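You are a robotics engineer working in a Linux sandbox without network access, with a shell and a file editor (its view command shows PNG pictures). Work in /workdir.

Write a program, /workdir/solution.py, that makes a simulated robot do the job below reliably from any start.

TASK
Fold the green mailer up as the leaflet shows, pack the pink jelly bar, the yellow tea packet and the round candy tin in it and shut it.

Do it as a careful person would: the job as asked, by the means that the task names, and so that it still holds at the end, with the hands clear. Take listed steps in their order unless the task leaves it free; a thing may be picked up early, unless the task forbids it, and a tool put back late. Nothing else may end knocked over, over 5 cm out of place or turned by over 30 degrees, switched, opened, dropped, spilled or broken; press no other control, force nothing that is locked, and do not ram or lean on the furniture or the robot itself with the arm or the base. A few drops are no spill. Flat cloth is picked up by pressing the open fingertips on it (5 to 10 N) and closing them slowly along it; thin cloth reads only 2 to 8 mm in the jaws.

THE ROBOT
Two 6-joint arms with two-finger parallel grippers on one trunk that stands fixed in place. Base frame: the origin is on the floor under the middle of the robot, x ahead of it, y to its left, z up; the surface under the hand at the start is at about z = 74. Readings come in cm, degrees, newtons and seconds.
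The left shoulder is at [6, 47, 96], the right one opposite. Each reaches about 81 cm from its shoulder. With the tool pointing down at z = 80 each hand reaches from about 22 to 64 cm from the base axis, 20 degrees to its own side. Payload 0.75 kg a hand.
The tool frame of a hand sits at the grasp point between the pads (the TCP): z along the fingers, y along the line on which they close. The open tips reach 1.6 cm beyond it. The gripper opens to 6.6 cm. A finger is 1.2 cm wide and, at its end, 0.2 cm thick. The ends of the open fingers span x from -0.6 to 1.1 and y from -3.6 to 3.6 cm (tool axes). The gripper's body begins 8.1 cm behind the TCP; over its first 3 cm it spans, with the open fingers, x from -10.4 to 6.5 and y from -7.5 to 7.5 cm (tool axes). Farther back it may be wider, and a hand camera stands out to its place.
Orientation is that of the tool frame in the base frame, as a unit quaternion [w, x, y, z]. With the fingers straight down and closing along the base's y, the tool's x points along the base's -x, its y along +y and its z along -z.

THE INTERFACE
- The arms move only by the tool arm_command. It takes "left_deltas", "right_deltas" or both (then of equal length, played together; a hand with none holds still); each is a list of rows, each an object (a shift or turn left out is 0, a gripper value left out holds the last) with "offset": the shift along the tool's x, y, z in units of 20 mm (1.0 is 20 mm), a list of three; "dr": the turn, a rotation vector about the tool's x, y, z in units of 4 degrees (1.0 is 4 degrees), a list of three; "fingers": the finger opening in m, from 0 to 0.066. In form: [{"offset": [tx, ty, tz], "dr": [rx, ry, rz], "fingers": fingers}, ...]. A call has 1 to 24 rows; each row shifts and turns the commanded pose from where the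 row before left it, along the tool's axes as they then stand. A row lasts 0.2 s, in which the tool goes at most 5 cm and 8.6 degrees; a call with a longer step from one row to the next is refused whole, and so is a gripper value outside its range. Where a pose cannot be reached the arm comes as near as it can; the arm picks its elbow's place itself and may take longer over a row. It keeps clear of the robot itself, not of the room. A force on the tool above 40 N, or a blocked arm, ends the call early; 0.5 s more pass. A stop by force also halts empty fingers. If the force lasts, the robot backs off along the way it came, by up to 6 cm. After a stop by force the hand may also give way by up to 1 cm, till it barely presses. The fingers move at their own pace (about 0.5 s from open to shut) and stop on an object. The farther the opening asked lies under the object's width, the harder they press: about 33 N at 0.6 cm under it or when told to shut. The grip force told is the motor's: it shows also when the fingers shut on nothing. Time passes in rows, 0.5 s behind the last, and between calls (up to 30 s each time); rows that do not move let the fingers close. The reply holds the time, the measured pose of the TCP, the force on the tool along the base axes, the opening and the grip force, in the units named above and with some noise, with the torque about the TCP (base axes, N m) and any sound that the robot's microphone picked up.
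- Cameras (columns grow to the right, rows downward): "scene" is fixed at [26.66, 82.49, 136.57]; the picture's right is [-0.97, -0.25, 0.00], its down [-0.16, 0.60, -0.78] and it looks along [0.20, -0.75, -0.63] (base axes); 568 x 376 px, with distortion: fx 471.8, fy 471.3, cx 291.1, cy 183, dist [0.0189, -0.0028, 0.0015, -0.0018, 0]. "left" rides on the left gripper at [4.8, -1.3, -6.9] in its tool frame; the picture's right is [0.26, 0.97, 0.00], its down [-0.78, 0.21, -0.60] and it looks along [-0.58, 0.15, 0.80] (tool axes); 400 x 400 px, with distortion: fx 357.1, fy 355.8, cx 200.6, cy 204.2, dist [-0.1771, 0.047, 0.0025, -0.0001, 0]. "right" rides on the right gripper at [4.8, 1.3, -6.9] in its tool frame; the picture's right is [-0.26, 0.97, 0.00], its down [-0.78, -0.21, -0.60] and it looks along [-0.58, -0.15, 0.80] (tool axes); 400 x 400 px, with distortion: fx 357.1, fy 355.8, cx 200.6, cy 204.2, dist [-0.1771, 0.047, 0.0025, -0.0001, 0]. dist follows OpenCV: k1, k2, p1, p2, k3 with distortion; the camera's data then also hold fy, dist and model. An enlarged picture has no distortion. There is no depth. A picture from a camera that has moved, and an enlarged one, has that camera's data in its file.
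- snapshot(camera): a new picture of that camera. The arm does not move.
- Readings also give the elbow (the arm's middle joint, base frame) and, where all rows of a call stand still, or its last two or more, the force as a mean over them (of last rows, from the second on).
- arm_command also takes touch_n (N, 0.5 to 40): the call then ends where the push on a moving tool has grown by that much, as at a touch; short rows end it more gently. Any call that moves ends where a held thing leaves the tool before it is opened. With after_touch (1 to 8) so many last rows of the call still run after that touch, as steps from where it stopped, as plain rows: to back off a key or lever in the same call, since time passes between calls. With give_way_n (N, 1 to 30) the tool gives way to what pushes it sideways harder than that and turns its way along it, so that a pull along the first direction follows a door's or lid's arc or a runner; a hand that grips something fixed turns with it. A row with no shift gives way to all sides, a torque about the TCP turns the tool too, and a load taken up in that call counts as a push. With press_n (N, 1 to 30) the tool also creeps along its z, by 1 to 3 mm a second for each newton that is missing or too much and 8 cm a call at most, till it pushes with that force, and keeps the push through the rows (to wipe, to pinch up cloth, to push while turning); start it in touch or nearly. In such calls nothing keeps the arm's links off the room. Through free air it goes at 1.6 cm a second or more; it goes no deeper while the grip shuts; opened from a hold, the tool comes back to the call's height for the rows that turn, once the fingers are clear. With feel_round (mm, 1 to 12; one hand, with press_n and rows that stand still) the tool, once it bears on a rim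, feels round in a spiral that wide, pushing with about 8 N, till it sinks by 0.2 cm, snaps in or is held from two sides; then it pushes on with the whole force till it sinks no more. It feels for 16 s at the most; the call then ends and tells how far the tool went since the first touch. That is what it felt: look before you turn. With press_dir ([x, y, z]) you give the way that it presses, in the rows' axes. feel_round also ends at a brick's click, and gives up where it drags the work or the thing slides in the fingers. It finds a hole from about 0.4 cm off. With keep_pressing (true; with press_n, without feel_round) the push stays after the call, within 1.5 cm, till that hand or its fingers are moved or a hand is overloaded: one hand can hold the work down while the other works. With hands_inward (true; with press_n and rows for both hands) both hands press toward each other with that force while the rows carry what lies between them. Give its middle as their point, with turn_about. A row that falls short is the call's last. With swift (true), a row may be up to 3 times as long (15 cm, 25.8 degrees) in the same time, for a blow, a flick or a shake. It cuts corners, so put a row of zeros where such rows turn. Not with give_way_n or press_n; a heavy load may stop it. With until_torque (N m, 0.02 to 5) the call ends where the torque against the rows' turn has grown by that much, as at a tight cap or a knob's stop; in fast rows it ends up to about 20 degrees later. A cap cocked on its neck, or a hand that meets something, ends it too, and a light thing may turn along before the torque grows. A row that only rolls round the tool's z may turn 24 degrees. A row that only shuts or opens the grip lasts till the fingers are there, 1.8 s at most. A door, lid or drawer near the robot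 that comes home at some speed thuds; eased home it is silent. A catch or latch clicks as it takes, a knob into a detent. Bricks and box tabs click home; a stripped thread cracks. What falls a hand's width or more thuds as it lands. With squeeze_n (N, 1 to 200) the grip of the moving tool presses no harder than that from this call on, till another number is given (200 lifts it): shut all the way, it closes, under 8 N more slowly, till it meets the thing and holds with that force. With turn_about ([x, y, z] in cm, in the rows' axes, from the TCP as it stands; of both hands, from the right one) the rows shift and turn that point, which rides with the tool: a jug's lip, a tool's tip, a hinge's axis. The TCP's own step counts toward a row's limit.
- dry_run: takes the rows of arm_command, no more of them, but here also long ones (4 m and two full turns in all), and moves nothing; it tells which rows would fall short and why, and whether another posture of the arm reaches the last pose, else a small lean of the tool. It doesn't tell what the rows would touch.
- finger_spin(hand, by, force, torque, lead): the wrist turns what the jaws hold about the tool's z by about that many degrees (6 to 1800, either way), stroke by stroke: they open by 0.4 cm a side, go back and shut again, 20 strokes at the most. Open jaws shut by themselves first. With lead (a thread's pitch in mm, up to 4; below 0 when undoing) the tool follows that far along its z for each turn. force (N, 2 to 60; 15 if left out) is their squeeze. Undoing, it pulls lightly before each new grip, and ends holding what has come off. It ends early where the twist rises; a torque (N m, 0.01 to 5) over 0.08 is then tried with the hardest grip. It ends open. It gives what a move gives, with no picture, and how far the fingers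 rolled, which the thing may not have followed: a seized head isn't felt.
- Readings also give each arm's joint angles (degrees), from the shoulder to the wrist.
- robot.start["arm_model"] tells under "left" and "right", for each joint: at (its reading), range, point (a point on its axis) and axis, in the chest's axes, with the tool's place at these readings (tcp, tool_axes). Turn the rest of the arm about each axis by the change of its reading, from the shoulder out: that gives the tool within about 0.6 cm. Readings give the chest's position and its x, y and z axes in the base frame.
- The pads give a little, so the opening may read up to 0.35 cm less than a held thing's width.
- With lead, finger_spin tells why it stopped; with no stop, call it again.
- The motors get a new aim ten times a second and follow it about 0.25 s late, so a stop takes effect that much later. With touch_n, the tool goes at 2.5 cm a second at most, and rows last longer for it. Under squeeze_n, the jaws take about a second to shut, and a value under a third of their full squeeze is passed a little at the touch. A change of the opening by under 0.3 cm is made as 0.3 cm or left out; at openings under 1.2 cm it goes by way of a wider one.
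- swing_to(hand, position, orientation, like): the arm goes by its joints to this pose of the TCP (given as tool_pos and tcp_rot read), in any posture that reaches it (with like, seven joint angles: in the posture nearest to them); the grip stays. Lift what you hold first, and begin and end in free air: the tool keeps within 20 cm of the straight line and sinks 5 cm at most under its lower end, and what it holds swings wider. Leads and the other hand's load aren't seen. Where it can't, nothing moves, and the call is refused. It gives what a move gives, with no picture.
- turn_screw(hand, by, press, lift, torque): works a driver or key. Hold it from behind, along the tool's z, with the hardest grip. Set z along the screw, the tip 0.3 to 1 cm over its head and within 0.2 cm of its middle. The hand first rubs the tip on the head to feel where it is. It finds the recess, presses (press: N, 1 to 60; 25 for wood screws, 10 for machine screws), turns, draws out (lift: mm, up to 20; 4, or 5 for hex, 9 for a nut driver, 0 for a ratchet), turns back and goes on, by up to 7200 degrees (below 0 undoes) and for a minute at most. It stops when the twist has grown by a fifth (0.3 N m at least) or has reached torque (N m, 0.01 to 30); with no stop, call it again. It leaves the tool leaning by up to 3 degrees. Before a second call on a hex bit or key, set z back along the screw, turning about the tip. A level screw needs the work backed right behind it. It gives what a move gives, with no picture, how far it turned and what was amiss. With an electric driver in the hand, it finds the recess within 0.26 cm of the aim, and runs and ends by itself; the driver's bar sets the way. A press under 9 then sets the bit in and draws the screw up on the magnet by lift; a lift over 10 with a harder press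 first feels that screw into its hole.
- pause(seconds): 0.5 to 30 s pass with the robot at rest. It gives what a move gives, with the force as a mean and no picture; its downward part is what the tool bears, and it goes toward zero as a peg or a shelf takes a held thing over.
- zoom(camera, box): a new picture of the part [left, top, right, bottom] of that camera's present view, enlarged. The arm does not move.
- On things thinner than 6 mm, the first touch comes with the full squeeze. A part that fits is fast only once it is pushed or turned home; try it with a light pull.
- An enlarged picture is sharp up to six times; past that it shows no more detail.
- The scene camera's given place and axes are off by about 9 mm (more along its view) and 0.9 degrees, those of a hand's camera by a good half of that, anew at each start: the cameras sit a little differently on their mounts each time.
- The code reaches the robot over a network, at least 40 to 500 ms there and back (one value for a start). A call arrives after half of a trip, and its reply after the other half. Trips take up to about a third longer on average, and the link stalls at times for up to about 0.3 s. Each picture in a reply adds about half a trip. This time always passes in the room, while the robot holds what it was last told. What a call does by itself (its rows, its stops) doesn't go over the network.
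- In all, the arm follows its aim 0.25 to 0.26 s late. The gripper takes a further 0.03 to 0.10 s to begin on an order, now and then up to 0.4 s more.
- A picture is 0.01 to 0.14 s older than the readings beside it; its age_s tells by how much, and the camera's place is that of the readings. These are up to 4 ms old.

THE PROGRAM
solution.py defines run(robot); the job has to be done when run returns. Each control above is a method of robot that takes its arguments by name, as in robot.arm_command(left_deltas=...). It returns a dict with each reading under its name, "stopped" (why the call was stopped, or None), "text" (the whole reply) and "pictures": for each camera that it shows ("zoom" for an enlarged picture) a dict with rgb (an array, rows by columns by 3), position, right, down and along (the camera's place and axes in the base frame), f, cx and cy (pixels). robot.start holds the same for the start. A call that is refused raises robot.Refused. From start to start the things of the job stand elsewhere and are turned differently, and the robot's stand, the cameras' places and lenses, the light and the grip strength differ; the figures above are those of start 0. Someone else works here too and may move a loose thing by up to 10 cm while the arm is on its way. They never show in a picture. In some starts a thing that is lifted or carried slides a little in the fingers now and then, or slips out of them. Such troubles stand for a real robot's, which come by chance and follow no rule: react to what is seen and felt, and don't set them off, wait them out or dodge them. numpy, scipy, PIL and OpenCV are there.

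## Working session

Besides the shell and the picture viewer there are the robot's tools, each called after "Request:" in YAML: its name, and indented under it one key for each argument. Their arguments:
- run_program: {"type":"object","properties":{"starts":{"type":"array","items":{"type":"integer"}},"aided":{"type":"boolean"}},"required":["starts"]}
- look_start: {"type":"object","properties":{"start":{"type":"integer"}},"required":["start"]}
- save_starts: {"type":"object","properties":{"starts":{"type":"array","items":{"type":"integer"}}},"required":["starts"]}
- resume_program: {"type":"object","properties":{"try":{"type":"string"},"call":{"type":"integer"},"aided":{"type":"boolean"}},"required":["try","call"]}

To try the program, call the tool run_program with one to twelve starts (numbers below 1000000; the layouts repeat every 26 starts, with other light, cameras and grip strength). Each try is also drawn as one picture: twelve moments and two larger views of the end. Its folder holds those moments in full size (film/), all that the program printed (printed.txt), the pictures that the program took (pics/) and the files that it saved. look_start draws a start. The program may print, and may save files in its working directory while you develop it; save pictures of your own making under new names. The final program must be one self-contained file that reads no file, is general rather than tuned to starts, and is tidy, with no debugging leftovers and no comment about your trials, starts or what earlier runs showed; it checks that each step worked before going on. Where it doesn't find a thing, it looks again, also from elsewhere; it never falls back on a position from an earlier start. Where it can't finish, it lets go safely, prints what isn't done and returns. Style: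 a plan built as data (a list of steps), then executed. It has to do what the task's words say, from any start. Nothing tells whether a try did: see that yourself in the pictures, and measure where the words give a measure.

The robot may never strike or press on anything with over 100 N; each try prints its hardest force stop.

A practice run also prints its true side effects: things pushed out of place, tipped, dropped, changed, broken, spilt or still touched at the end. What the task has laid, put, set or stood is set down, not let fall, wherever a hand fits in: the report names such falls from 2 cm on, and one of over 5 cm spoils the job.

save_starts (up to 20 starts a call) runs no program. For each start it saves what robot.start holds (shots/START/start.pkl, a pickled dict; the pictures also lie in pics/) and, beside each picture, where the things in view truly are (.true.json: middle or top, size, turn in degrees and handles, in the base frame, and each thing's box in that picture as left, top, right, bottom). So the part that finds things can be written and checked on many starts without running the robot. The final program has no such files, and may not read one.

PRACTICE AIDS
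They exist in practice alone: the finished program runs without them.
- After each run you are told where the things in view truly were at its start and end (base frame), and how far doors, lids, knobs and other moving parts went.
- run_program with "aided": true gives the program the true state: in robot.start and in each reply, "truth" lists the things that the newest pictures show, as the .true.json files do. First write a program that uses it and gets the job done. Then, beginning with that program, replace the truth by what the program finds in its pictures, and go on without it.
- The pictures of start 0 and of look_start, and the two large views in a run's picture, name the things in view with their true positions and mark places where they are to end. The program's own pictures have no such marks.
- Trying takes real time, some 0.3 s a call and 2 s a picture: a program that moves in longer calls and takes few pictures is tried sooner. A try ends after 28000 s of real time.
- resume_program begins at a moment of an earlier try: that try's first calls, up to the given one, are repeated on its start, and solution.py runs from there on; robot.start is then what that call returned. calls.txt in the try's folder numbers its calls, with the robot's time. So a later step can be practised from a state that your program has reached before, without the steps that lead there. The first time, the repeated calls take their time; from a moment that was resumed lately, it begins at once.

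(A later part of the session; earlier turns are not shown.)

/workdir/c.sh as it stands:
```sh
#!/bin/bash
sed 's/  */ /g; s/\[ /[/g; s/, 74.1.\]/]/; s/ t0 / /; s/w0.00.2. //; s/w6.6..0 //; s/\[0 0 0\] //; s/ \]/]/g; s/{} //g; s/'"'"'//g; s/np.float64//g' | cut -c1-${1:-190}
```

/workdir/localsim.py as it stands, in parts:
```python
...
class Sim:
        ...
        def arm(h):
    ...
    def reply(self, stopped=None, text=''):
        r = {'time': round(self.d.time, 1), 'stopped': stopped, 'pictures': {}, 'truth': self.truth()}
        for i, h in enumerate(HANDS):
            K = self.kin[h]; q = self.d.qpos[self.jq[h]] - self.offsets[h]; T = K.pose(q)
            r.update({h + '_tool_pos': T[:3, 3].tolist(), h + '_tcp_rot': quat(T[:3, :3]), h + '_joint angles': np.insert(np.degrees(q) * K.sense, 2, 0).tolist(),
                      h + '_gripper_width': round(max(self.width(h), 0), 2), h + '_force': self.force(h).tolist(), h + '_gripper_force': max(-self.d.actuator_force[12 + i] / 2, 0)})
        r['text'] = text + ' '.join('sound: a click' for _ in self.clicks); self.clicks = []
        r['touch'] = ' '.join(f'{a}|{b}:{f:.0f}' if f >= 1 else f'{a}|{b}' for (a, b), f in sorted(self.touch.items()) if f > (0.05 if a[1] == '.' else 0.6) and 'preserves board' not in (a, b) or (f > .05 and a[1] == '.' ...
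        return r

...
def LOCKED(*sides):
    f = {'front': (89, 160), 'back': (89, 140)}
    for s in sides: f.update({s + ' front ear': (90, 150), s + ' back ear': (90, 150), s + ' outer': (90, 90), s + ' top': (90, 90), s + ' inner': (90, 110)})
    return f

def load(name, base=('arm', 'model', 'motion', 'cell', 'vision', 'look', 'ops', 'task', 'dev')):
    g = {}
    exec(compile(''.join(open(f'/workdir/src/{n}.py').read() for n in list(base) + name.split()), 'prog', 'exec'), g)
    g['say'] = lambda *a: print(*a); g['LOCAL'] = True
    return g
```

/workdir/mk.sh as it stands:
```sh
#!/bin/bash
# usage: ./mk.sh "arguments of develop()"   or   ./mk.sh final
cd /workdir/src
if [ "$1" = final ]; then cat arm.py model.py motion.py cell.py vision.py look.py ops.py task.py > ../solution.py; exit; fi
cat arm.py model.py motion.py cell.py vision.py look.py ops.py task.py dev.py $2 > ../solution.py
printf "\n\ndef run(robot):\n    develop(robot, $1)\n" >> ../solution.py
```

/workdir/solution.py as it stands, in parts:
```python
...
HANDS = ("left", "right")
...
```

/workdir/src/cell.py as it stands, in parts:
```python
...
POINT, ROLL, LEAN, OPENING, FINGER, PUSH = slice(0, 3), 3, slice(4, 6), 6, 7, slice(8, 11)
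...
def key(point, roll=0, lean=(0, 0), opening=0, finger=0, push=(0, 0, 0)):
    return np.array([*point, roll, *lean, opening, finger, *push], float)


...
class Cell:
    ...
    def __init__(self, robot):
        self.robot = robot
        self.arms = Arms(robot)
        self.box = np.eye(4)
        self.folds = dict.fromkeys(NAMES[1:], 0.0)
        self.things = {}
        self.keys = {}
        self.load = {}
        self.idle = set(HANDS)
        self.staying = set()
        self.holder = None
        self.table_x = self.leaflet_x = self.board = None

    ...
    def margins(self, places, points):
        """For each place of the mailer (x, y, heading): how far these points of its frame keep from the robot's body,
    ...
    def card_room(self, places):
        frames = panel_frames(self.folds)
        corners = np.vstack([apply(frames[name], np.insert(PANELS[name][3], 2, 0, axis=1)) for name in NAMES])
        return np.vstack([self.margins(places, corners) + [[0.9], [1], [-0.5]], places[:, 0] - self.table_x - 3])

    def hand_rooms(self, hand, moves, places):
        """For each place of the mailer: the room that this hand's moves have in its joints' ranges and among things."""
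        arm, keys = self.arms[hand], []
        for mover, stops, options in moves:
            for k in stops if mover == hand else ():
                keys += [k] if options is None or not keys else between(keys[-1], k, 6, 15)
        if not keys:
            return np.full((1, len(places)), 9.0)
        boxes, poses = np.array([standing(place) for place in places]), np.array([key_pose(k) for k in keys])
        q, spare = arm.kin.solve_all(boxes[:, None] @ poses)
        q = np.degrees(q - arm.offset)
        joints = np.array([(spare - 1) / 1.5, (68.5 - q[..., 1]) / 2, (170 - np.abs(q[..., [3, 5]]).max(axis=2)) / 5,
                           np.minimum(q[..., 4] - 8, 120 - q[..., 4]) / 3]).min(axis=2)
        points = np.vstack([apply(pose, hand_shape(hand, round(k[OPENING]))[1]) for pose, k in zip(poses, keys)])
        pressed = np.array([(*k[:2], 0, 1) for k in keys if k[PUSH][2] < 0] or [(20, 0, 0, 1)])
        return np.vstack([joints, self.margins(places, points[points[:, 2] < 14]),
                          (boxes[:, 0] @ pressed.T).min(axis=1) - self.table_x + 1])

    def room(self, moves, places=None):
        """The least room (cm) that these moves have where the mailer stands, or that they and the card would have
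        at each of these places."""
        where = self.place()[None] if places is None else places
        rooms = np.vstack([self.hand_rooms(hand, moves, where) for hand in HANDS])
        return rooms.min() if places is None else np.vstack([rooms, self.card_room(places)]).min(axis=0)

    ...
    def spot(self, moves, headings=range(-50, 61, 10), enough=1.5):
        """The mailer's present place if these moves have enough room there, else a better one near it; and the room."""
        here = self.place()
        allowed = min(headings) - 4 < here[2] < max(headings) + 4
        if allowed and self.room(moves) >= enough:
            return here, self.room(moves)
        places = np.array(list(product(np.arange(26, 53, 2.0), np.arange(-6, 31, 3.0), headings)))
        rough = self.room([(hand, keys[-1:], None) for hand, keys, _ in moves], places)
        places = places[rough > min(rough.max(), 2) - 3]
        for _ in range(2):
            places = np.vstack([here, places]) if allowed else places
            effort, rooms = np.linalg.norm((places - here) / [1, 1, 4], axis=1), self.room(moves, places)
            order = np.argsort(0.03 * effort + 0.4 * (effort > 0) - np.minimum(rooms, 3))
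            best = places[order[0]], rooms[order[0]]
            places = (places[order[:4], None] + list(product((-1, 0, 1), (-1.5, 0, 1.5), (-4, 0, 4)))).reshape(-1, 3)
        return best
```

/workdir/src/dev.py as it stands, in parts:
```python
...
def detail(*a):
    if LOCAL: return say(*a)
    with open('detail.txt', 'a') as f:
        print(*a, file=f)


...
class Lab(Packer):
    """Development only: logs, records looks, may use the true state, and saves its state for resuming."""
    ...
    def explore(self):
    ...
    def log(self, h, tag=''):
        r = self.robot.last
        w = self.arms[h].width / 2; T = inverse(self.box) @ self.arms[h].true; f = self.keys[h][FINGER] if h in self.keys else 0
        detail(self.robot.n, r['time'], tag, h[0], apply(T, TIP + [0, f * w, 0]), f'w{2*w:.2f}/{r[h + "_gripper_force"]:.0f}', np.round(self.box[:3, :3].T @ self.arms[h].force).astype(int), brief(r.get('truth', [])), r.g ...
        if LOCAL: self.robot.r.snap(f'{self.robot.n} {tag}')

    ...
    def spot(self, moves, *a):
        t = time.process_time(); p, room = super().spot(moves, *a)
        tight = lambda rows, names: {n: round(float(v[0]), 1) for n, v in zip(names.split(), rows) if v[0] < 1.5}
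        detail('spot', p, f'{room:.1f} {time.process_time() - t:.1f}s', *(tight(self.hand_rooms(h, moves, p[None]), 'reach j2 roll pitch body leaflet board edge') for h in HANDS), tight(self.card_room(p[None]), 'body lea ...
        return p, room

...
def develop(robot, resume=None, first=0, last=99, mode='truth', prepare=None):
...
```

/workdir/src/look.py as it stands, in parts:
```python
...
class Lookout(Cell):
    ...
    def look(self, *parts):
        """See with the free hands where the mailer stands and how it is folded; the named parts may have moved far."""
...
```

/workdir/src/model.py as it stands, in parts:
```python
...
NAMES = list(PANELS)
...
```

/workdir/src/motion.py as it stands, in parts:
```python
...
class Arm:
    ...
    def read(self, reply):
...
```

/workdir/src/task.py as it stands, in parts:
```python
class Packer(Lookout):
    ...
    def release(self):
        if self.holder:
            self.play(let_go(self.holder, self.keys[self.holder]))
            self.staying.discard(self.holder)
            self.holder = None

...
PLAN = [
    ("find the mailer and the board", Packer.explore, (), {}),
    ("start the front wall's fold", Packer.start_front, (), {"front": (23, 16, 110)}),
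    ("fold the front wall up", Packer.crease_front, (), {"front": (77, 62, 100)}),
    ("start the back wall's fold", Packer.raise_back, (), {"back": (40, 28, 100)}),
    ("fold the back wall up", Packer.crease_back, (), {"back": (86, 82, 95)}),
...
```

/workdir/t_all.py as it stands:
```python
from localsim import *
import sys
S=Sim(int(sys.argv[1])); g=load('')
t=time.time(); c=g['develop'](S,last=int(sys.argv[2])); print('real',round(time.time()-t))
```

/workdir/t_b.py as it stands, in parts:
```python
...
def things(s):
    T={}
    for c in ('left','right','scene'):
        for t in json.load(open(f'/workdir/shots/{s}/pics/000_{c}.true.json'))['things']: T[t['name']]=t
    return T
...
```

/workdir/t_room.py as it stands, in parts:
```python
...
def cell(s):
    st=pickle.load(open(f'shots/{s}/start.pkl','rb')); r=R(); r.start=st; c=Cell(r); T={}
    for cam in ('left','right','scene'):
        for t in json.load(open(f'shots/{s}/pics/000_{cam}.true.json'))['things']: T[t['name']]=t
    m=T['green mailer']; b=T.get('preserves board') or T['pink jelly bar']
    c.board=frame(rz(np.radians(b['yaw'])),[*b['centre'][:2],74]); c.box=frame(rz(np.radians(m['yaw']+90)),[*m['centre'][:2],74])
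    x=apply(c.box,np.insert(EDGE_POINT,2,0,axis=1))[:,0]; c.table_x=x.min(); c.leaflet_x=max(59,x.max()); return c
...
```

```bash
cd /workdir && python - <<'E'
s=open('src/cell.py').read()
old=s[s.index("        pressed = np.array("):s.index("    def room(self")]
s=s.replace(old,'''        rooms = [joints, self.margins(places, points[points[:, 2] < 14])]
        for k in keys:
            if k[PUSH].any():
                tip, push = boxes[:, :2] @ [*k[POINT], 1], boxes[:, :2, :2] @ k[PUSH][:2]
                outward = tip - arm.kin.shoulder[:2]
                digging = np.sum(push * outward, axis=1) / np.linalg.norm(outward, axis=1) / np.linalg.norm(k[PUSH])
                rooms += [tip[:, 0] - self.table_x + 1, 12 * (0.7 - digging)]
        return np.vstack(rooms)

''')
s=s.replace('''"""For each place of the mailer: the room that this hand's moves have in its joints' ranges and among things."""''','''"""For each place of the mailer: the room that this hand's moves have in its joints' ranges and among things.
        A fingertip may push only on the table, and not straight away from the shoulder, where it would dig in."""''')
open('src/cell.py','w').write(s)
s=open('src/dev.py').read()
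s=s.replace("""tight = lambda rows, names: {n: round(float(v[0]), 1) for n, v in zip(names.split(), rows) if v[0] < 1.5}""","""tight = lambda rows, names: {n: round(float(v[0]), 1) for n, v in sorted(zip(names.split(), rows), key=lambda e: -e[1][0]) if v[0] < 1.5}""").replace("'reach j2 roll pitch body leaflet board edge')","'reach j2 roll pitch body leaflet board' + ' edge dig' * 99)")
open('src/dev.py','w').write(s)
s=open('localsim.py').read()
s=s.replace("h + '_gripper_force': max(-self.d.actuator_force[12 + i] / 2, 0)})","h + '_gripper_force': 30 if self.welded[h] else max(-self.d.actuator_force[12 + i] / 2, 0)})")
open('localsim.py','w').write(s)
E
sed -n 134,164p localsim.py;  timeout 550 python t_all.py 6 4 > v/l6.txt 2>&1; cat v/l6.txt | ./c.sh | grep -v "^TOUCH" | sed -n '3,9p;/== 3/,$p'
```

```text
    def advance(self, seconds, path=None):
        M, D = self.m, self.d; f6 = np.zeros(6)
        n = int(round(seconds / 0.02)); q0 = dict(self.goal)
        for k in range(n):
            for h in (path or {}): self.goal[h] = q0[h] + (path[h] - q0[h]) * (k + 1) / n
            self.hist = self.hist[-6:] + [(dict(self.goal), dict(self.wgoal))]
            goal, wgoal = self.hist[0]
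            for i, h in enumerate(HANDS):
                K = self.kin[h]; reach = np.hypot(*(K.links(goal[h])[1] - K.shoulder)[:2])
                up = np.radians([0.2, -0.15, 0.12, 0.2, 0.2, 0.2]); dn = np.radians([-0.18, -0.1 - 0.044 * reach, -0.7, -0.18, -0.33, -0.22])
                D.ctrl[6 * i:6 * i + 6] = goal[h] + self.offsets[h] - (up + dn) / 2
                M.dof_frictionloss[self.jv[h]] = KP * (up - dn) / 2 * self.par.get('fric', 1)
                rate = 0.26 if self.squeeze[h] >= 100 or wgoal[h] > self.w[h] else (0.13 if self.squeeze[h] >= 8 else 0.035)
                self.w[h] += np.clip(wgoal[h] - self.w[h], -rate, rate)
                self.w[h] = max(self.w[h], self.width(h) - 0.7)
                D.ctrl[12 + i] = self.w[h] / 200 - (0.003 if wgoal[h] <= 0 and self.w[h] <= 0 else 0); M.actuator_forcerange[12 + i, 0] = -2 * (2 if self.welded[h] else min(self.squeeze[h], 33))
            for _ in range(2):
                self.creases(); mujoco.mj_step(M, D, 5)
            self.latch()
            if k % 2 == 0:
                for h in HANDS: self.filt[h] = .7 * self.filt[h] + .3 * self.rawforce(h)
            if k % 3 == 0:
                acc = {}
                for c in range(D.ncon):
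                    a, b = sorted((M.geom(D.contact[c].geom1).name, M.geom(D.contact[c].geom2).name))
                    if a[1] == '.' or (a != 'table' and b != 'table'):
                        mujoco.mj_contactForce(M, D, c, f6); acc[a, b] = acc.get((a, b), 0) + f6[0]
                for p, f in acc.items(): self.touch[p] = max(self.touch.get(p, 0), f)
            if self.film and D.time >= self.film[0]:
                self.film[0] = D.time + self.film[1]; self.snap()

== 1 start the front walls fold
spot [33. 7.5 16.] 0.7 0.1s {dig: 1.1, body: 0.8} {leaflet: 0.7}
slide [32.1 3.1 -8.] -> [33. 7.5 16.]
7 17.0 slid l [0.03 11.21 2.36] [32.97, 6.74] -80.3 L.f0|louter:4 L.f1|louter:5 R.f0|router:6 R.f1|router:3 
9 LOOK () moved [-0.23 -0.72] -6.3 [32.97, 6.74] -80.3 
spot [33. 7.5 16.] 0.7 0.1s {dig: 1.1, body: 0.8} {leaflet: 0.7}
slide [32.97 6.74 9.72] -> [33. 7.5 16.]
== 3 start the back walls fold
spot [33.04 7.16 15.31] 2.7 0.0s {leaflet: 0.7}
44 131.9 to r [-6.34 -7.64 7.21] w3.80/0 [33.04, 7.16] -74.7 fw=80 
45 137.6 go r [-5.6 -4.51 2.73] w0.30/30 [4 0 1] [33.04, 7.17] -74.7 fw=80 R.f0|front R.f1|front:4 
45 LOOK () moved [-0. 0.01] -0.0 [33.04, 7.17] -74.7 fw=80
46 139.6 go r [-5.26 -4.51 2.77] w0.30/30 [4 0 0] [33.01, 7.18] -74.7 fw=88 R.f0|front R.f1|front:4 flap|leaflet 
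spot [32. 7.5 24.] 2.0 0.2s {}
drag [33.04 7.17 15.3] -> [32. 7.5 24.]
47 141.8 dragged r [-5.25 -4.52 2.77] w0.30/30 [4 0 0] [32.31, 7.56] -66.6 fw=88 R.f1|front:4 
47 LOOK () moved [0. -0.] -0.0 [32.31, 7.56] -66.6 fw=88
49 148.4 to l [16.95 14.01 1.64] [32.3, 7.56] -66.5 fw=88 R.f1|front:4 
50 150.1 go r [-4.44 -5.11 7.6] w0.30/30 [4 0 0] [32.7, 7.35, 78.23] -65.7 t12 bw=3 f=1 fw=85 l=3 R.f1|front:4 
51 152.5 go l [16.96 4.89 0.48] [32.89, 7.28, 78.73] -66.5 t7 bw=2 fw=91 llw=4 L.f0|lwing R.f1|front:4 
52 154.1 go r [-5.1 -4.61 2.79] w0.30/30 [4 0 0] [32.46, 7.46, 75.14] -67.3 t10 bw=3 fw=99 llw=4 L.f0|lwing R.f1|front:4 
53 158.3 go r [-5.38 -7.67 7.26] w3.40/0 [33.84, 7.55, 74.99] -71.9 t6 fw=80 llw=2 row=2 L.f0|lwing R.f0|front:33 R.f1|front:33 
55 168.6 to r [-1.03 -2.53 2.5] [33.85, 7.53, 74.98] -72.0 t6 fw=80 llw=2 row=2 L.f0|lwing 
56 171.2 go r [-0.97 -2.55 0.46] [0 0 17] [33.97, 7.54] -72.3 bw=14 fw=75 llw=11 l=2 L.f0|lwing:2 R.f0|floor:7 R.f0|rfront ear R.f1|floor:11 
57 173.6 go l [13.29 5.1 8.58] w6.62/1 [1 1 -1] [34.17, 7.46] -73.6 bw=56 fw=76 llw=22 l=6 L.f0|lwing:5 R.f0|floor:8 R.f0|front R.f0|rfront ear R.f1|floor:12 R.f1|front 
58 176.2 go l [4.83 4.88 11.91] w6.61/1 [1 0 0] [34.17, 7.45] -73.7 bw=101 fw=76 llw=9 l=9 L.f0|lwing:2 L.f0|lid:3 R.cam|rwing R.f0|floor:7 R.f1|floor:11 R.f1|front 
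59 179.6 go l [14.45 15. 7.4] [34.17, 7.45] -73.7 bw=45 fw=76 llw=9 L.f0|lwing:2 L.f0|lid:1 R.cam|rwing R.f0|floor:7 R.f1|floor:10 R.f1|front 
60 181.7 go r [-1.01 -2.49 2.72] [34.08, 7.46] -74.1 bw=45 fw=80 llw=9 R.f0|floor:7 R.f1|floor:10 R.f1|front 
63 LOOK (back,) moved [1.58 -0.8] -7.5 [34.08, 7.46] -74.1 bw=45 fw=80 llw=9
3 [43] start the back walls fold x1 t=196 cpu=46 [34 7 16] b=45
== 4 fold the back wall up
spot [35. 7.5 -14.] 1.9 0.1s {}
64 199.9 to r [-6.35 -7.65 7.21] w3.80/0 [34.08, 7.46] -74.1 bw=45 fw=80 llw=9 
65 205.6 go r [-5.59 -4.5 2.75] w0.30/30 [-2 0 0] [34.08, 7.46] -74.1 bw=45 fw=80 llw=9 R.f0|front:3 R.f1|front:1 
65 LOOK () moved [0.01 0.01] -0.0 [34.08, 7.46] -74.1 bw=45 fw=80 llw=9
spot [39. 9. -4.] 1.6 0.1s {}
drag [34.08 7.46 15.89] -> [39. 9. -4.]
66 208.6 dragged r [-5.59 -4.51 2.76] w0.30/30 [-3 0 0] [38.92, 9.08] -94.0 bw=44 fw=80 llw=9 R.f0|front:4 R.f1|front:1 
67 212.8 go r [-6.37 -7.66 7.17] w3.40/0 [38.92, 9.07] -94.0 bw=45 fw=80 llw=9 R.f0|front:33 R.f1|front:33 
69 LOOK (front,) moved [-0. -0.01] 0.0 [38.92, 9.07] -94.0 bw=45 fw=80 llw=9
70 222.5 to r [0.01 -15.5 2.69] [38.92, 9.07] -94.0 bw=45 fw=80 llw=9 
71 225.1 go r [-0.05 -15.6 0.66] w6.58/0 [-2 -5 26] [38.94, 9.06] -94.1 bw=45 fw=80 llw=9 riw=1 rwt=-1 R.f0|rinner:10 R.f1|rinner:21 
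72 229.5 to l [16.17 15. 6.66] [39.03, 9.04] -94.4 bw=45 fw=80 llw=9 riw=1 rwt=-1 R.f0|rinner:13 R.f1|rinner:20 
73 232.1 go l [13.49 3.85 9.86] [39.06, 9.03] -94.5 bw=56 fw=80 llw=11 l=1 riw=1 rwt=-1 L.f0|lwing R.f0|rinner:10 R.f1|rinner:13 
74 234.9 go l [-0.53 4.82 10.54] [1 0 0] [39.02, 9.02] -94.4 bw=117 fw=80 llw=9 l=9 riw=1 rwt=-1 L.f0|lwing L.f0|lid:2 R.f0|rinner:10 R.f1|rinner:13 
75 236.4 go l [-3.85 4.79 7.74] [1 0 1] [39.01, 9.02] -94.3 bw=139 fw=80 llw=9 l=9 riw=1 rwt=-1 L.f0|lid:2 R.f0|rinner:10 R.f1|rinner:12 
76 238.4 go r [0.1 -15.58 2.87] [39.0, 9.03] -94.3 bw=139 fw=80 llw=9 l=9 L.f0|lid:2 R.f0|rinner:10 R.f1|rinner:12 
77 LOOK (back,) moved [0.09 -0.04] -0.3 [39.0, 9.03] -94.3 bw=139 fw=80 llw=9 l=9
78 247.0 to r [3.34 -4.52 4.57] [38.99, 9.03] -94.3 bw=139 fw=80 llw=9 l=9 L.f0|lid 
79 248.4 go r [1.84 -4.5 3.53] [0 0 1] [38.86, 9.05] -94.4 bw=140 fw=80 llw=9 l=6 L.f0|lid:1 R.f0|back:1 
80 249.7 go r [1.22 -4.59 3.02] [1 0 5] [38.56, 8.97] -94.6 bw=147 fw=80 lbe=-4 llw=9 l=1 rbe=-4 L.f0|lid R.f0|back:4 R.f1|back:1 floor|lback ear:11 floor|rback ear:11 lback ear|louter:4 rba
81 250.9 go r [1.11 -4.59 2.87] [1 -1 7] [38.42, 8.94] -94.2 bw=148 fw=80 lbe=-5 llw=9 rbe=-5 L.f1|flap R.f0|back:5 R.f1|back:2 floor|lback ear:19 floor|rback ear:19 lback ear|louter:5 rback
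82 252.1 go r [1.05 -4.56 2.75] [2 -1 9] [38.32, 8.92] -93.8 bw=149 fw=80 lbe=-7 llw=9 l=-2 rbe=-7 L.f1|flap R.f0|back:6 R.f1|back:3 floor|lback ear:26 floor|rback ear:26 lback ear|louter:5 
83 253.3 go r [1.01 -4.53 2.66] [3 -2 11] [38.25, 8.91] -93.4 bw=150 fw=80 lbe=-8 llw=9 l=-3 rbe=-8 L.f1|flap:1 R.f0|back:8 R.f1|back:4 floor|lback ear:37 floor|rback ear:36 lback ear|louter
84 254.5 go r [0.99 -4.5 2.58] [3 -2 13] [38.18, 8.91] -93.1 bw=151 fw=80 lbe=-9 llw=9 l=-4 rbe=-9 L.f1|flap R.f0|back:9 R.f1|back:5 floor|lback ear:45 floor|rback ear:45 lback ear|louter:6 
85 255.8 go r [0.99 -4.45 2.51] [2 -3 16] [38.14, 8.92] -93.0 bw=151 f=-1 fw=80 lbe=-10 llw=9 l=-5 rbe=-10 L.f1|flap R.f0|back:10 R.f1|back:6 floor|lback ear:53 floor|rback ear:53 lback ear|
86 257.0 go r [1. -4.41 2.45] [3 -3 18] [38.1, 8.93] -92.8 bw=152 f=-1 fw=80 lbe=-11 llw=9 l=-6 rbe=-11 L.f1|flap R.f0|back:11 R.f1|back:7 floor|lback ear:62 floor|rback ear:62 lback ear|lou
87 259.0 go r [3.36 -4.51 4.61] [37.99, 8.92] -92.6 bw=137 fw=80 llw=9 l=7 L.f0|lid L.f1|flap R.f0|back:11 R.f1|back:7 floor|lback ear:61 floor|rback ear:61 lback ear|louter:5 rback ear|rout
88 263.8 to r [-0. -15.52 2.7] [37.98, 8.92] -92.5 bw=137 fw=80 llw=9 l=7 L.f0|lid 
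89 266.4 go r [-0.05 -15.57 0.67] [0 -1 17] [37.97, 8.93] -92.5 bw=137 fw=80 llw=9 l=7 riw=1 L.f0|lid:2 R.f0|rinner:11 R.f1|rinner:9 
90 269.9 go l [8.41 15. 11.48] [37.98, 8.92] -92.5 bw=81 fw=80 llw=9 riw=1 L.f0|lid:2 R.f0|rinner:11 R.f1|rinner:9 
91 271.9 go r [-0.02 -15.49 2.87] [37.98, 8.94] -92.5 bw=81 fw=80 llw=9 R.f0|rinner:10 R.f1|rinner:9 
93 LOOK (back,) moved [-1.01 -0.17] 1.8 [37.98, 8.94] -92.5 bw=81 fw=80 llw=9
 ! 93 Trouble(the back panel stands at 81 degrees) [verify, verify]
TROUBLE Trouble(the back panel stands at 81 degrees)
93 LOOK (back,) moved [0. 0.] 0.0 [37.98, 8.94] -92.5 bw=81 fw=80 llw=9
spot [39. 9. -16.] 3.2 0.1s {}
94 283.1 to r [0.02 -15.49 2.71] [37.98, 8.94] -92.5 bw=81 fw=80 llw=9 
95 285.8 go r [-0.03 -15.59 0.67] [0 -1 17] [38.01, 8.94] -92.6 bw=81 fw=80 llw=9 R.f0|rinner:11 R.f1|rinner:9 
96 289.6 to l [10.17 15.01 11.92] [38.03, 8.93] -92.6 bw=81 fw=80 llw=9 R.f0|rinner:10 R.f1|rinner:9 
97 292.2 go l [6.06 3.81 12.9] [38.05, 8.92] -92.7 bw=87 fw=80 llw=9 L.f0|lid R.f0|rinner:10 R.f1|rinner:9 
98 294.2 go l [-0.66 4.79 10.45] [37.96, 8.94] -92.4 bw=119 fw=80 llw=9 l=5 riw=1 rwt=-1 L.f0|lid:1 R.f0|rinner:11 R.f1|rinner:14 
99 295.6 go l [-3.9 4.78 7.71] [0 0 1] [37.77, 8.98] -91.7 bw=139 fw=80 llw=9 l=7 riw=1 rwt=-1 L.f0|lid:2 R.f0|rinner:11 R.f1|rinner:16 
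100 297.7 go r [0.04 -15.55 2.86] [37.66, 9.02] -91.3 bw=138 fw=80 llw=9 l=7 L.f0|lid:2 R.f0|rinner:10 R.f1|rinner:16 
101 LOOK (back,) moved [-0.33 0.06] 1.2 [37.65, 9.02] -91.3 bw=138 fw=80 llw=9 l=7
102 306.1 to r [3.36 -4.52 4.58] [37.64, 9.02] -91.3 bw=138 fw=80 llw=9 l=7 L.f0|lid 
103 307.5 go r [1.86 -4.5 3.56] [0 0 1] [37.5, 9.05] -91.4 bw=139 fw=80 llw=9 l=4 L.f0|lid:1 R.f0|back:1 
104 308.7 go r [1.21 -4.59 3.02] [1 0 5] [37.2, 8.95] -91.3 bw=147 fw=80 lbe=-4 llw=9 rbe=-4 L.f0|lid L.f1|flap R.f0|back:5 R.f1|back:1 floor|lback ear:11 floor|rback ear:11 lback ear|louter
105 310.0 go r [1.12 -4.58 2.87] [2 -1 7] [37.06, 8.91] -90.6 bw=148 fw=80 lbe=-5 llw=9 l=-2 rbe=-5 L.f1|flap R.f0|back:6 R.f1|back:2 floor|lback ear:19 floor|rback ear:19 lback ear|louter:5
106 311.2 go r [1.05 -4.56 2.75] [1 -2 10] [36.93, 8.86] -89.9 bw=149 fw=80 lbe=-7 llw=9 l=-3 rbe=-7 L.f1|flap R.f0|back:7 R.f1|back:3 floor|lback ear:28 floor|rback ear:28 lback ear|louter:
107 312.4 go r [1.02 -4.53 2.65] [2 -2 12] [36.84, 8.84] -89.5 bw=150 fw=80 lbe=-8 llw=9 low=1 l=-4 rbe=-8 row=1 L.f1|flap:1 R.f0|back:8 R.f1|back:4 floor|lback ear:37 floor|rback ear:37 lba
108 313.6 go r [1. -4.5 2.57] [2 -3 15] [36.78, 8.83] -89.2 bw=151 fw=80 lbe=-9 llw=9 l=-5 rbe=-10 L.f1|flap:2 R.f0|back:9 R.f1|back:5 floor|lback ear:46 floor|rback ear:46 lback ear|louter:
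109 314.8 go r [0.99 -4.46 2.5] [2 -3 17] [36.7, 8.82] -88.8 bw=151 fw=80 lbe=-10 llw=9 l=-6 rbe=-11 L.f1|flap:2 R.f0|back:10 R.f1|back:6 floor|lback ear:55 floor|rback ear:55 lback ear|lout
110 316.1 go r [1.02 -4.42 2.44] [3 -3 18] [36.67, 8.82] -88.6 bw=152 fw=80 lbe=-11 llw=9 l=-7 rbe=-11 L.f1|flap:1 R.f0|back:11 R.f1|back:7 floor|lback ear:62 floor|rback ear:62 lback ear|lo
111 317.3 go r [1.04 -4.37 2.38] [2 -3 21] [36.63, 8.82] -88.4 bw=152 fw=80 lbe=-12 llw=9 l=-7 rbe=-12 L.f1|flap:3 R.f0|back:12 R.f1|back:8 floor|lback ear:69 floor|rback ear:68 lback ear|lo
112 318.5 go r [1.07 -4.33 2.31] [3 -4 22] [36.6, 8.83] -88.3 bw=153 fw=80 lbe=-13 llw=9 l=-8 rbe=-13 L.f1|flap:1 R.f0|back:13 R.f1|back:9 floor|lback ear:77 floor|rback ear:76 lback ear|lou
113 319.7 go r [1.1 -4.28 2.25] [2 -4 26] [36.58, 8.83] -88.2 bw=153 fw=80 lbe=-14 llw=9 l=-9 rbe=-14 L.f1|flap:1 R.f0|back:14 R.f1|back:10 floor|lback ear:85 floor|rback ear:85 lback ear|lo
114 320.9 go r [1.18 -4.22 2.19] [2 -3 27] [36.56, 8.84] -88.1 bw=153 fw=80 lbe=-14 llw=9 l=-9 rbe=-15 L.f1|flap:1 R.f0|back:15 R.f1|back:10 floor|lback ear:89 floor|rback ear:89 lback ear|l
115 323.2 go r [3.38 -4.51 4.63] [36.11, 8.67] -87.8 bw=134 fw=80 llw=9 l=5 L.f0|lid L.f1|flap:3 R.f0|back:15 R.f1|back:10 floor|lback ear:85 floor|rback ear:85 lback ear|louter:3 rback ear|
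116 328.0 to r [0. -15.51 2.7] [36.11, 8.67] -87.8 bw=134 fw=80 llw=9 l=5 L.f0|lid 
117 330.6 go r [-0.05 -15.57 0.67] [0 -1 17] [36.08, 8.68] -87.7 bw=134 fw=80 llw=9 l=5 riw=1 L.f0|lid:2 R.f0|rinner:12 R.f1|rinner:9 
118 333.8 go l [8.41 15. 11.47] [36.1, 8.67] -87.8 bw=82 fw=80 llw=9 riw=1 L.f0|lid:2 R.f0|rinner:11 R.f1|rinner:9 
119 335.8 go r [-0.02 -15.49 2.86] [36.11, 8.69] -87.8 bw=82 fw=80 llw=9 R.f0|rinner:7 R.f1|rinner:9 
121 LOOK (back,) moved [-1.54 -0.36] 3.5 [36.11, 8.69] -87.8 bw=82 fw=80 llw=9
4 [63] fold the back wall up x2 t=344 cpu=78 [36 9 2] b=82
real 78
```

```bash
cd /workdir && cat > t_ph.py <<'E'
from localsim import *
import sys
first,last=int(sys.argv[2]),int(sys.argv[3])
W={'front':(79,146),'back':(86,158)}
E_={f'{s} {w} ear':(88,163) for s in HANDS for w in('front','back')}
folds,pose,par={5:(W,(38,9,-4),{}),7:({**W,**E_},(40,9,0),{}),9:({**W,**E_,**LOCKED('right')},(42,9,0),{}),
 12:({**LOCKED('left','right'),'lid':(-14,0)},(44,12,-10),{}),15:({**LOCKED('left','right'),'lid':(-14,0)},(38,4,0),dict(packed=1))}[first]
S=Sim(int(sys.argv[1]),pose=pose,folds=folds,**par); g=load('')
if 'lid' in folds: S.rest[NAMES.index('lid')-1]=-14
def prepare(c): c.explore(); c.look()
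t=time.time(); c=g['develop'](S,first=first,last=last,prepare=prepare); print('real',round(time.time()-t))
E
(timeout 500 python t_ph.py 6 5 8 > v/p5.txt 2>&1; timeout 500 python t_ph.py 6 9 11 > v/p9.txt 2>&1) & (timeout 500 python t_ph.py 6 12 14 > v/p12.txt 2>&1;  timeout 500 python t_ph.py 6 15 20 > v/p15.txt 2>&1); wait; for f in 5 9 12 15; do grep -v "^TOUCH\|^==\| go \| to \|LOOK\|park\|dragged\|^drag" v/p$f.txt | ./c.sh 130; done
```

```text
spot [38. 9. 6.] 3.3 0.1s {}
spot [38. 9.01 -4.01] 1.6 0.0s {}
5 [4] fold the left ears in x1 t=55 cpu=11 [38 9 -4] lfe=93 lbe=92
spot [38.17 8.95 -3.91] 4.1 0.0s {}
spot [38.29 8.94 -3.86] 2.4 0.0s {}
6 [19] fold the right ears in x1 t=103 cpu=23 [38 9 -4] rfe=93 rbe=93
spot [38. 10.5 -14.] 3.3 0.1s {}
7 [35] start the right side walls x1 t=118 cpu=25 [38 10 -14] ro=27
spot [43. 0. 34.] 1.4 0.2s {pitch: 1.4} {roll: 1.5} {board: 1.5}
spot [43. 0. 34.] 1.4 0.1s {pitch: 1.4} {roll: 1.5} {board: 1.5}
8 [40] roll the right side wall in x1 t=151 cpu=32 [43 0 34] ro=90 rt=101 ri=78
real 32
spot [41.99 9. 0.01] 7.2 0.0s {}
spot [44. 10.5 -16.] 3.0 0.1s {}
9 [4] lean the lid back x1 t=37 cpu=6 [44 10 -16] l=-27
spot [44.21 10.43 -15.52] 3.5 0.0s {}
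spot [39. -3. 46.] 3.1 0.1s {}
10 [12] start the left side walls f x1 t=74 cpu=12 [39 -3 45] lo=27
spot [40. -3. -6.] 3.2 0.2s {}
spot [40. -3. -6.] 3.2 0.1s {}
11 [22] roll the left side wall in a x1 t=104 cpu=19 [40 -3 -6] lo=90 lt=102 li=77
real 19
spot [45. -1.5 24.] 3.0 0.1s {}
spot [45. -3. 14.] 3.1 0.1s {}
Traceback (most recent call last):
 File "prog", line 2161, in develop
 File "prog", line 1911, in carry_out
 File "prog", line 1835, in pack
 File "prog", line 1233, in look
KeyError: right

real 8
spot [42. 4.5 -6.] 3.1 0.1s {}
spot [42. 4.5 -6.] 3.1 0.2s {}
spot [42.93 4.43 -8.41] 5.1 0.0s {}
15 [4] fold the flap in x1 t=75 cpu=15 [43 4 -8] fl=56
spot [42.98 4.43 -8.3] 3.9 0.0s {}
16 [19] start the right wings fold x1 t=95 cpu=19 [43 4 -8] rw=43
spot [43. 4.39 -8.46] 5.9 0.0s {}
17 [24] fold the right wing in x1 t=111 cpu=22 [43 5 -8] rw=100
spot [43.22 4.65 -7.61] 2.5 0.0s {}
spot [44.43 4.38 -9.42] 2.1 0.0s {}
18 [30] start the left wings fold x1 t=150 cpu=31 [44 4 -9] lw=43
spot [44.49 4.39 -9.41] 3.7 0.0s {}
 ! 45 Trouble(the left wing panel stands at 57 degrees) [verify, verify]
TROUBLE Trouble(the left wing panel stands at 57 degrees)
spot [45.23 3.99 -11.98] 4.0 0.0s {}
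spot [45.76 3.82 -13.65] 2.2 0.0s {}
19 [39] fold the left wing in x2 t=199 cpu=43 [46 4 -14] lw=100
spot [39. 7.5 30.] 3.2 0.1s {}
 ! 70 Trouble(the lid panel stands at 50 degrees) [verify, verify]
TROUBLE Trouble(the lid panel stands at 50 degrees)
spot [41.59 8.77 29.3] 5.7 0.0s {}
spot [42.29 9.18 29.26] 3.8 0.0s {}
 ! 85 Trouble(the lid panel stands at 51 degrees) [verify, verify]
TROUBLE Trouble(the lid panel stands at 51 degrees)
spot [39.76 7.48 38.95] 2.9 0.0s {}
spot [40.17 7.93 39.58] 2.9 0.0s {}
 ! 100 Trouble(the lid panel stands at 51 degrees) [verify, verify]
TROUBLE Trouble(the lid panel stands at 51 degrees)
spot [39. 7.5 60.] 3.4 0.1s {}
 ! 102 Trouble(the left hand has no grip on the mailer) [shut_lid, grip, make_room]
TROUBLE Trouble(the left hand has no grip on the mailer)
20 [55] shut the lid FAILED t=358 cpu=76 [38 6 51] l=51
real 78
```

```bash
cd /workdir && python - <<'E'
s=open('src/cell.py').read()
s=s.replace("        self.keys = {}\n","        self.keys = {hand: key((0, 0, 30)) for hand in HANDS}\n")
s=s.replace('''            order = np.argsort(0.03 * effort + 0.4 * (effort > 0) - np.minimum(rooms, 3))
''','''            if self.holder:
                rooms = np.minimum(rooms, self.card_room((places + here) / 2).min(axis=0) + 1.5)
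            order = np.argsort(0.04 * effort + 0.4 * (effort > 0) - np.minimum(rooms, 2.2))
''')
open('src/cell.py','w').write(s)
E
timeout 500 python t_ph.py 6 12 14 > v/p12.txt 2>&1; grep -v "^==\|LOOK\|park\|dragged\|^drag" v/p12.txt | ./c.sh 130 | tail -22; ./mk.sh ""; tail -4 solution.py
```

```text
9 32.0 go l [-5.2 4.64 7.3] w3.40/0 [42.99, -1.55] -84.1 bw=89 fw=89 lbe=89 lfe=89 liw=96 low=90 lwt=83 l=-14 rbe=90 rfe=90 riw=96
TOUCH on the way right R.f0|pink jelly bar:5 R.f1|pink jelly bar:5
19 63.6 to r [0.16 2.76 8.81] w3.40/4 [43.0, -1.55] -84.2 bw=89 fw=90 lbe=90 lfe=90 liw=96 low=90 lwt=83 l=-14 rbe=89 rfe=89 riw=9
20 67.0 go r [1.32 2.82 0.68] w3.40/4 [43.16, -1.51] -84.4 bw=89 fw=90 lbe=90 lfe=90 liw=96 low=90 lwt=83 l=-14 rbe=89 rfe=89 riw=
21 68.5 go r [1.34 2.81 0.64] w4.00/0 [43.16, -1.51] -84.5 bw=89 fw=90 lbe=90 lfe=90 liw=96 low=90 lwt=83 l=-14 rbe=89 rfe=89 riw=
22 70.1 go r [0.22 2.82 8.93] w4.00/0 [43.17, -1.51] -84.5 bw=89 fw=90 lbe=90 lfe=89 liw=96 low=90 lwt=83 l=-14 rbe=89 rfe=89 riw=
12 [4] pack the jelly bar x1 t=70 cpu=11 [43 -2 6] 
spot [43. -1.55 5.85] 2.5 0.0s {}
TOUCH on the way right R.f0|yellow tea packet:5 R.f1|yellow tea packet:5
31 98.2 to r [0.89 -2.3 8.87] w4.40/4 [43.25, -1.44] -85.1 bw=89 fw=90 lbe=90 lfe=90 liw=96 low=90 lwt=83 l=-14 rbe=89 rfe=89 riw=
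32 101.7 go r [0.93 -2.3 0.68] w4.40/4 [43.31, -1.41] -85.4 bw=89 fw=90 lbe=89 lfe=89 liw=96 low=90 lwt=83 l=-14 rbe=90 rfe=90 riw
33 103.3 go r [0.95 -2.29 0.64] w5.00/0 [43.35, -1.39] -85.6 bw=89 fw=90 lbe=89 lfe=89 liw=96 low=90 lwt=83 l=-14 rbe=90 rfe=90 ri
34 104.9 go r [0.93 -2.3 8.92] w5.00/0 [43.38, -1.38] -85.8 bw=89 fw=90 lbe=89 lfe=89 liw=96 low=90 lwt=83 l=-14 rbe=90 rfe=90 riw
13 [22] pack the tea packet x1 t=105 cpu=17 [43 -1 5] 
spot [43.22 -1.47 5.09] 2.8 0.0s {}
TOUCH on the way right R.f0|round candy tin:5 R.f1|round candy tin:5
42 126.5 to r [0.97 -0.02 8.84] w4.99/4 [43.86, -1.18] -88.7 bw=89 fw=90 lbe=89 lfe=89 liw=96 low=90 lwt=83 l=-14 rbe=90 rfe=90 ri
43 129.5 go r [1.1 -0.04 2.5] w4.99/4 [43.97, -1.14] -89.3 bw=89 fw=90 lbe=90 lfe=90 liw=96 low=90 lwt=83 l=-14 rbe=89 rfe=89 riw=
44 131.1 go r [1.1 -0.05 2.44] w5.60/0 [44.06, -1.13] -89.7 bw=89 fw=90 lbe=90 lfe=90 liw=96 low=90 lwt=83 l=-14 rbe=89 rfe=89 riw
45 132.7 go r [1.06 -0.02 8.93] w5.60/0 [44.15, -1.13] -90.1 bw=89 fw=89 lbe=90 lfe=90 liw=96 low=90 lwt=83 l=-14 rbe=89 rfe=89 ri
14 [34] pack the candy tin x1 t=133 cpu=21 [44 -1 2] 
real 21


def run(robot):
    develop(robot, )
```

Request:
run_program:
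  starts: [6,0,17]
  aided: true

```text
start 6: the program ran to its end; ended at 820 s after 394 calls; force stops 8, the hardest at 40 N; side effects: none; picture: runs/060_start6/film.png
truly, at the start (base frame, cm): green mailer middle [32.1, 3.1, 74.1], turned -98.0 degrees; pink jelly bar middle [38.9, -23.8, 75.8], turned -78.0 degrees; green mailer inside top [32.5, 3.0, 74.3], turned -98.0 degrees; yellow tea packet middle [46.3, -22.3, 75.8], turned -78.0 degrees; round candy tin middle [30.6, -25.5, 75.8], turned -78.0 degrees; preserves board middle [38.3, -24.0, 74.4], turned -78.0 degrees; green mailer back wall middle [40.1, 2.0, 74.1], turned to -0.0 degrees (shut 90.0, open 0.0); green mailer left back ear middle [41.3, 12.1, 74.1], turned to 0.0 degrees (shut 90.0, open 0.0); green mailer front wall middle [24.2, 4.2, 74.1], turned to -0.0 degrees (shut 90.0, open 0.0); green mailer left outer wall middle [33.6, 14.2, 74.1], turned to -0.0 degrees (shut 90.0, open 0.0); green mailer right inner wall middle [29.7, -14.4, 74.1], turned to -0.0 degrees (shut 90.0, open 0.0); green mailer right back ear middle [38.5, -8.1, 74.1], turned to 0.0 degrees (shut 90.0, open 0.0); green mailer right outer wall middle [30.6, -8.1, 74.1], turned to -0.0 degrees (shut 90.0, open 0.0); green mailer lid middle [47.9, 0.9, 74.1], turned to -0.0 degrees (shut 90.0, open 0.0); green mailer left wall top middle [34.1, 17.4, 74.1], turned to -0.0 degrees (shut 90.0, open 0.0); green mailer left front ear middle [25.7, 14.3, 74.1], turned to -0.0 degrees (shut 90.0, open 0.0)
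truly, at the end (base frame, cm): green mailer middle [48.3, -0.5, 74.1], turned -72.0 degrees; pink jelly bar middle [38.9, -23.8, 75.8], turned -78.0 degrees; green mailer inside top [48.7, -0.3, 74.3], turned -72.0 degrees; yellow tea packet middle [46.3, -22.3, 75.8], turned -78.0 degrees; round candy tin middle [30.6, -25.5, 75.8], turned -78.0 degrees; preserves board middle [38.3, -24.0, 74.4], turned -78.0 degrees; green mailer right front ear middle [47.0, -9.3, 77.5], turned to 89.4 degrees (shut 90.0, open 0.0); green mailer right inner wall middle [51.3, -9.4, 80.5], turned to 71.9 degrees (shut 90.0, open 0.0); green mailer front wall middle [42.5, -2.4, 76.8], turned to 69.7 degrees (shut 90.0, open 0.0); green mailer right outer wall middle [51.5, -10.1, 76.4], turned to 51.3 degrees (shut 90.0, open 0.0); green mailer right lid wing middle [57.7, -7.2, 84.9], turned to 0.2 degrees (shut 90.0, open 0.0); green mailer right back ear middle [54.0, -7.0, 77.2], turned to 89.5 degrees (shut 90.0, open 0.0); green mailer tuck flap middle [55.8, 2.0, 92.3], turned to -0.0 degrees (shut 90.0, open 0.0); green mailer lid middle [54.8, 1.7, 84.8], turned to 0.3 degrees (shut 90.0, open 0.0); green mailer left front ear middle [42.1, 5.9, 77.5], turned to 90.5 degrees (shut 90.0, open 0.0)
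truly, parts that move: green mailer back wall turns from 90 (shut) to 0 (open) degrees: -0 at the start, -0 to 149.2 on the way, 81.2 at the end; green mailer left back ear turns from 90 (shut) to 0 (open) degrees: 0 at the start, -13 to 166.6 on the way, 87 at the end; green mailer front wall turns from 90 (shut) to 0 (open) degrees: -0 at the start, -0 to 137 on the way, 69.7 at the end; green mailer left outer wall turns from 90 (shut) to 0 (open) degrees: -0 at the start, -0.3 to 2.1 on the way, 1.6 at the end; green mailer right inner wall turns from 90 (shut) to 0 (open) degrees: -0 at the start, -0 to 121.2 on the way, 71.9 at the end; green mailer right back ear turns from 90 (shut) to 0 (open) degrees: 0 at the start, -29.2 to 165.1 on the way, 89.5 at the end; green mailer right outer wall turns from 90 (shut) to 0 (open) degrees: -0 at the start, -0.3 to 90.5 on the way, 51.3 at the end; green mailer lid turns from 90 (shut) to 0 (open) degrees: -0 at the start, -2.7 to 9.4 on the way, 0.3 at the end

start 0: the program ran to its end; ended at 147 s after 71 calls; force stops 0; side effects: none; picture: runs/060_start0/film.png
truly, at the start (base frame, cm): green mailer middle [44.8, 21.1, 74.1], turned -78.0 degrees; pink jelly bar middle [45.3, -14.3, 75.8], turned -87.0 degrees; green mailer inside top [45.2, 21.1, 74.3], turned -78.0 degrees; yellow tea packet middle [52.9, -13.9, 75.8], turned -87.0 degrees; round candy tin middle [36.9, -14.7, 75.8], turned -87.0 degrees; green mailer front wall middle [37.0, 19.3, 74.1], turned to -0.0 degrees (shut 90.0, open 0.0); green mailer left front ear middle [34.9, 29.3, 74.1], turned to -0.0 degrees (shut 90.0, open 0.0); green mailer left outer wall middle [42.4, 32.0, 74.1], turned to -0.0 degrees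 (shut 90.0, open 0.0); green mailer left wall top middle [41.7, 35.2, 74.1], turned to -0.0 degrees (shut 90.0, open 0.0); preserves board middle [44.7, -14.3, 74.4], turned -87.0 degrees; green mailer left inner wall middle [41.0, 38.3, 74.1], turned to -0.0 degrees (shut 90.0, open 0.0); green mailer back wall middle [52.7, 22.8, 74.1], turned to -0.0 degrees (shut 90.0, open 0.0); green mailer left back ear middle [50.3, 32.8, 74.1], turned to 0.0 degrees (shut 90.0, open 0.0); green mailer right front ear middle [39.3, 9.3, 74.1], turned to -0.0 degrees (shut 90.0, open 0.0); green mailer right outer wall middle [47.2, 10.1, 74.1], turned to -0.0 degrees (shut 90.0, open 0.0); green mailer right wall top middle [47.9, 6.9, 74.1], turned to -0.0 degrees (shut 90.0, open 0.0)
truly, at the end (base frame, cm): green mailer middle [44.8, 21.1, 74.1], turned -78.0 degrees; pink jelly bar middle [45.3, -14.3, 75.8], turned -87.0 degrees; green mailer inside top [45.2, 21.1, 74.3], turned -78.0 degrees; yellow tea packet middle [52.9, -13.9, 75.8], turned -87.0 degrees; round candy tin middle [36.9, -14.7, 75.8], turned -87.0 degrees; green mailer left inner wall middle [41.0, 38.3, 74.1], turned to -0.0 degrees (shut 90.0, open 0.0); green mailer left wall top middle [41.7, 35.2, 74.1], turned to -0.0 degrees (shut 90.0, open 0.0); green mailer left front ear middle [34.9, 29.3, 74.1], turned to -0.0 degrees (shut 90.0, open 0.0); preserves board middle [44.7, -14.3, 74.4], turned -87.0 degrees; green mailer left outer wall middle [42.4, 32.0, 74.1], turned to -0.0 degrees (shut 90.0, open 0.0); green mailer left back ear middle [50.3, 32.8, 74.1], turned to 0.0 degrees (shut 90.0, open 0.0); green mailer front wall middle [37.0, 19.3, 74.1], turned to -0.0 degrees (shut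 90.0, open 0.0)
truly, parts that move: green mailer front wall turns from 90 (shut) to 0 (open) degrees: -0 at the start, -0 to -0 on the way, -0 at the end; green mailer left front ear turns from 90 (shut) to 0 (open) degrees: -0 at the start, -0 to -0 on the way, -0 at the end; green mailer left outer wall turns from 90 (shut) to 0 (open) degrees: -0 at the start, -0 to -0 on the way, -0 at the end; green mailer left wall top turns from 90 (shut) to 0 (open) degrees: -0 at the start, -0 to -0 on the way, -0 at the end; green mailer left inner wall turns from 90 (shut) to 0 (open) degrees: -0 at the start, -0 to -0 on the way, -0 at the end; green mailer back wall turns from 90 (shut) to 0 (open) degrees: -0 at the start, -0 to -0 on the way, -0 at the end; green mailer left back ear turns from 90 (shut) to 0 (open) degrees: 0 at the start, 0 to 0 on the way, 0 at the end; green mailer right front ear turns from 90 (shut) to 0 (open) degrees: -0 at the start, -0 to -0 on the way, -0 at the end

start 17: the program ran to its end; ended at 312 s after 165 calls; force stops 0; side effects: none; picture: runs/060_start17/film.png
truly, at the start (base frame, cm): green mailer middle [32.2, 21.2, 74.1], turned -63.0 degrees; pink jelly bar middle [40.0, -9.1, 75.8], turned -85.0 degrees; green mailer inside top [32.6, 21.4, 74.3], turned -63.0 degrees; yellow tea packet middle [47.6, -8.5, 75.8], turned -85.0 degrees; round candy tin middle [31.6, -9.8, 75.8], turned -85.0 degrees; preserves board middle [39.4, -9.2, 74.4], turned -85.0 degrees; green mailer back wall middle [39.4, 24.8, 74.1], turned to -0.0 degrees (shut 90.0, open 0.0); green mailer right back ear middle [43.9, 15.6, 74.1], turned to 0.0 degrees (shut 90.0, open 0.0); green mailer right outer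 wall middle [37.3, 11.1, 74.1], turned to -0.0 degrees (shut 90.0, open 0.0); green mailer right inner wall middle [40.2, 5.5, 74.1], turned to -0.0 degrees (shut 90.0, open 0.0); green mailer front wall middle [25.1, 17.6, 74.1], turned to -0.0 degrees (shut 90.0, open 0.0); green mailer right wall top middle [38.8, 8.3, 74.1], turned to -0.0 degrees (shut 90.0, open 0.0); green mailer lid middle [46.4, 28.4, 74.1], turned to -0.0 degrees (shut 90.0, open 0.0); green mailer right front ear middle [29.8, 8.5, 74.1], turned to -0.0 degrees (shut 90.0, open 0.0); green mailer left back ear middle [34.6, 33.9, 74.1], turned to 0.0 degrees (shut 90.0, open 0.0); green mailer left outer wall middle [27.1, 31.2, 74.1], turned to -0.0 degrees (shut 90.0, open 0.0)
truly, at the end (base frame, cm): green mailer middle [35.4, 20.3, 74.2], turned -81.0 degrees; pink jelly bar middle [40.0, -9.1, 75.8], turned -85.0 degrees; green mailer inside top [35.8, 20.4, 74.3], turned -81.0 degrees; yellow tea packet middle [47.6, -8.5, 75.8], turned -85.0 degrees; round candy tin middle [31.6, -9.8, 75.8], turned -85.0 degrees; green mailer left inner wall middle [32.6, 37.8, 74.2], turned to -0.0 degrees (shut 90.0, open 0.0); green mailer left wall top middle [33.1, 34.6, 74.2], turned to 0.1 degrees (shut 90.0, open 0.0); green mailer left outer wall middle [33.6, 31.5, 74.2], turned to 0.5 degrees (shut 90.0, open 0.0); green mailer left front ear middle [26.0, 29.2, 74.2], turned to 0.3 degrees (shut 90.0, open 0.0); preserves board middle [39.4, -9.2, 74.4], turned -85.0 degrees; green mailer left back ear middle [41.6, 31.7, 74.2], turned to 0.1 degrees (shut 90.0, open 0.0); green mailer left lid wing middle [49.7, 32.1, 74.2], turned to 0.2 degrees (shut 90.0, open 0.0); green mailer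 front wall middle [27.5, 19.1, 74.2], turned to 0.0 degrees (shut 90.0, open 0.0); green mailer back wall middle [43.4, 21.6, 74.2], turned to 0.1 degrees (shut 90.0, open 0.0); green mailer right inner wall middle [38.2, 2.9, 74.2], turned to -0.0 degrees (shut 90.0, open 0.0)
truly, parts that move: green mailer back wall turns from 90 (shut) to 0 (open) degrees: -0 at the start, -0 to 0.2 on the way, 0.1 at the end; green mailer right back ear turns from 90 (shut) to 0 (open) degrees: 0 at the start, 0 to 0.1 on the way, 0.1 at the end; green mailer right outer wall turns from 90 (shut) to 0 (open) degrees: -0 at the start, -0.1 to 0.8 on the way, 0.3 at the end; green mailer right inner wall turns from 90 (shut) to 0 (open) degrees: -0 at the start, -0 to -0 on the way, -0 at the end; green mailer front wall turns from 90 (shut) to 0 (open) degrees: -0 at the start, -0 to 7.8 on the way, 0 at the end; green mailer right wall top turns from 90 (shut) to 0 (open) degrees: -0 at the start, -0 to 0.6 on the way, 0.5 at the end; green mailer lid turns from 90 (shut) to 0 (open) degrees: -0 at the start, -0.2 to -0 on the way, -0.1 at the end; green mailer right front ear turns from 90 (shut) to 0 (open) degrees: -0 at the start, -0 to 0.1 on the way, 0.1 at the end
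```

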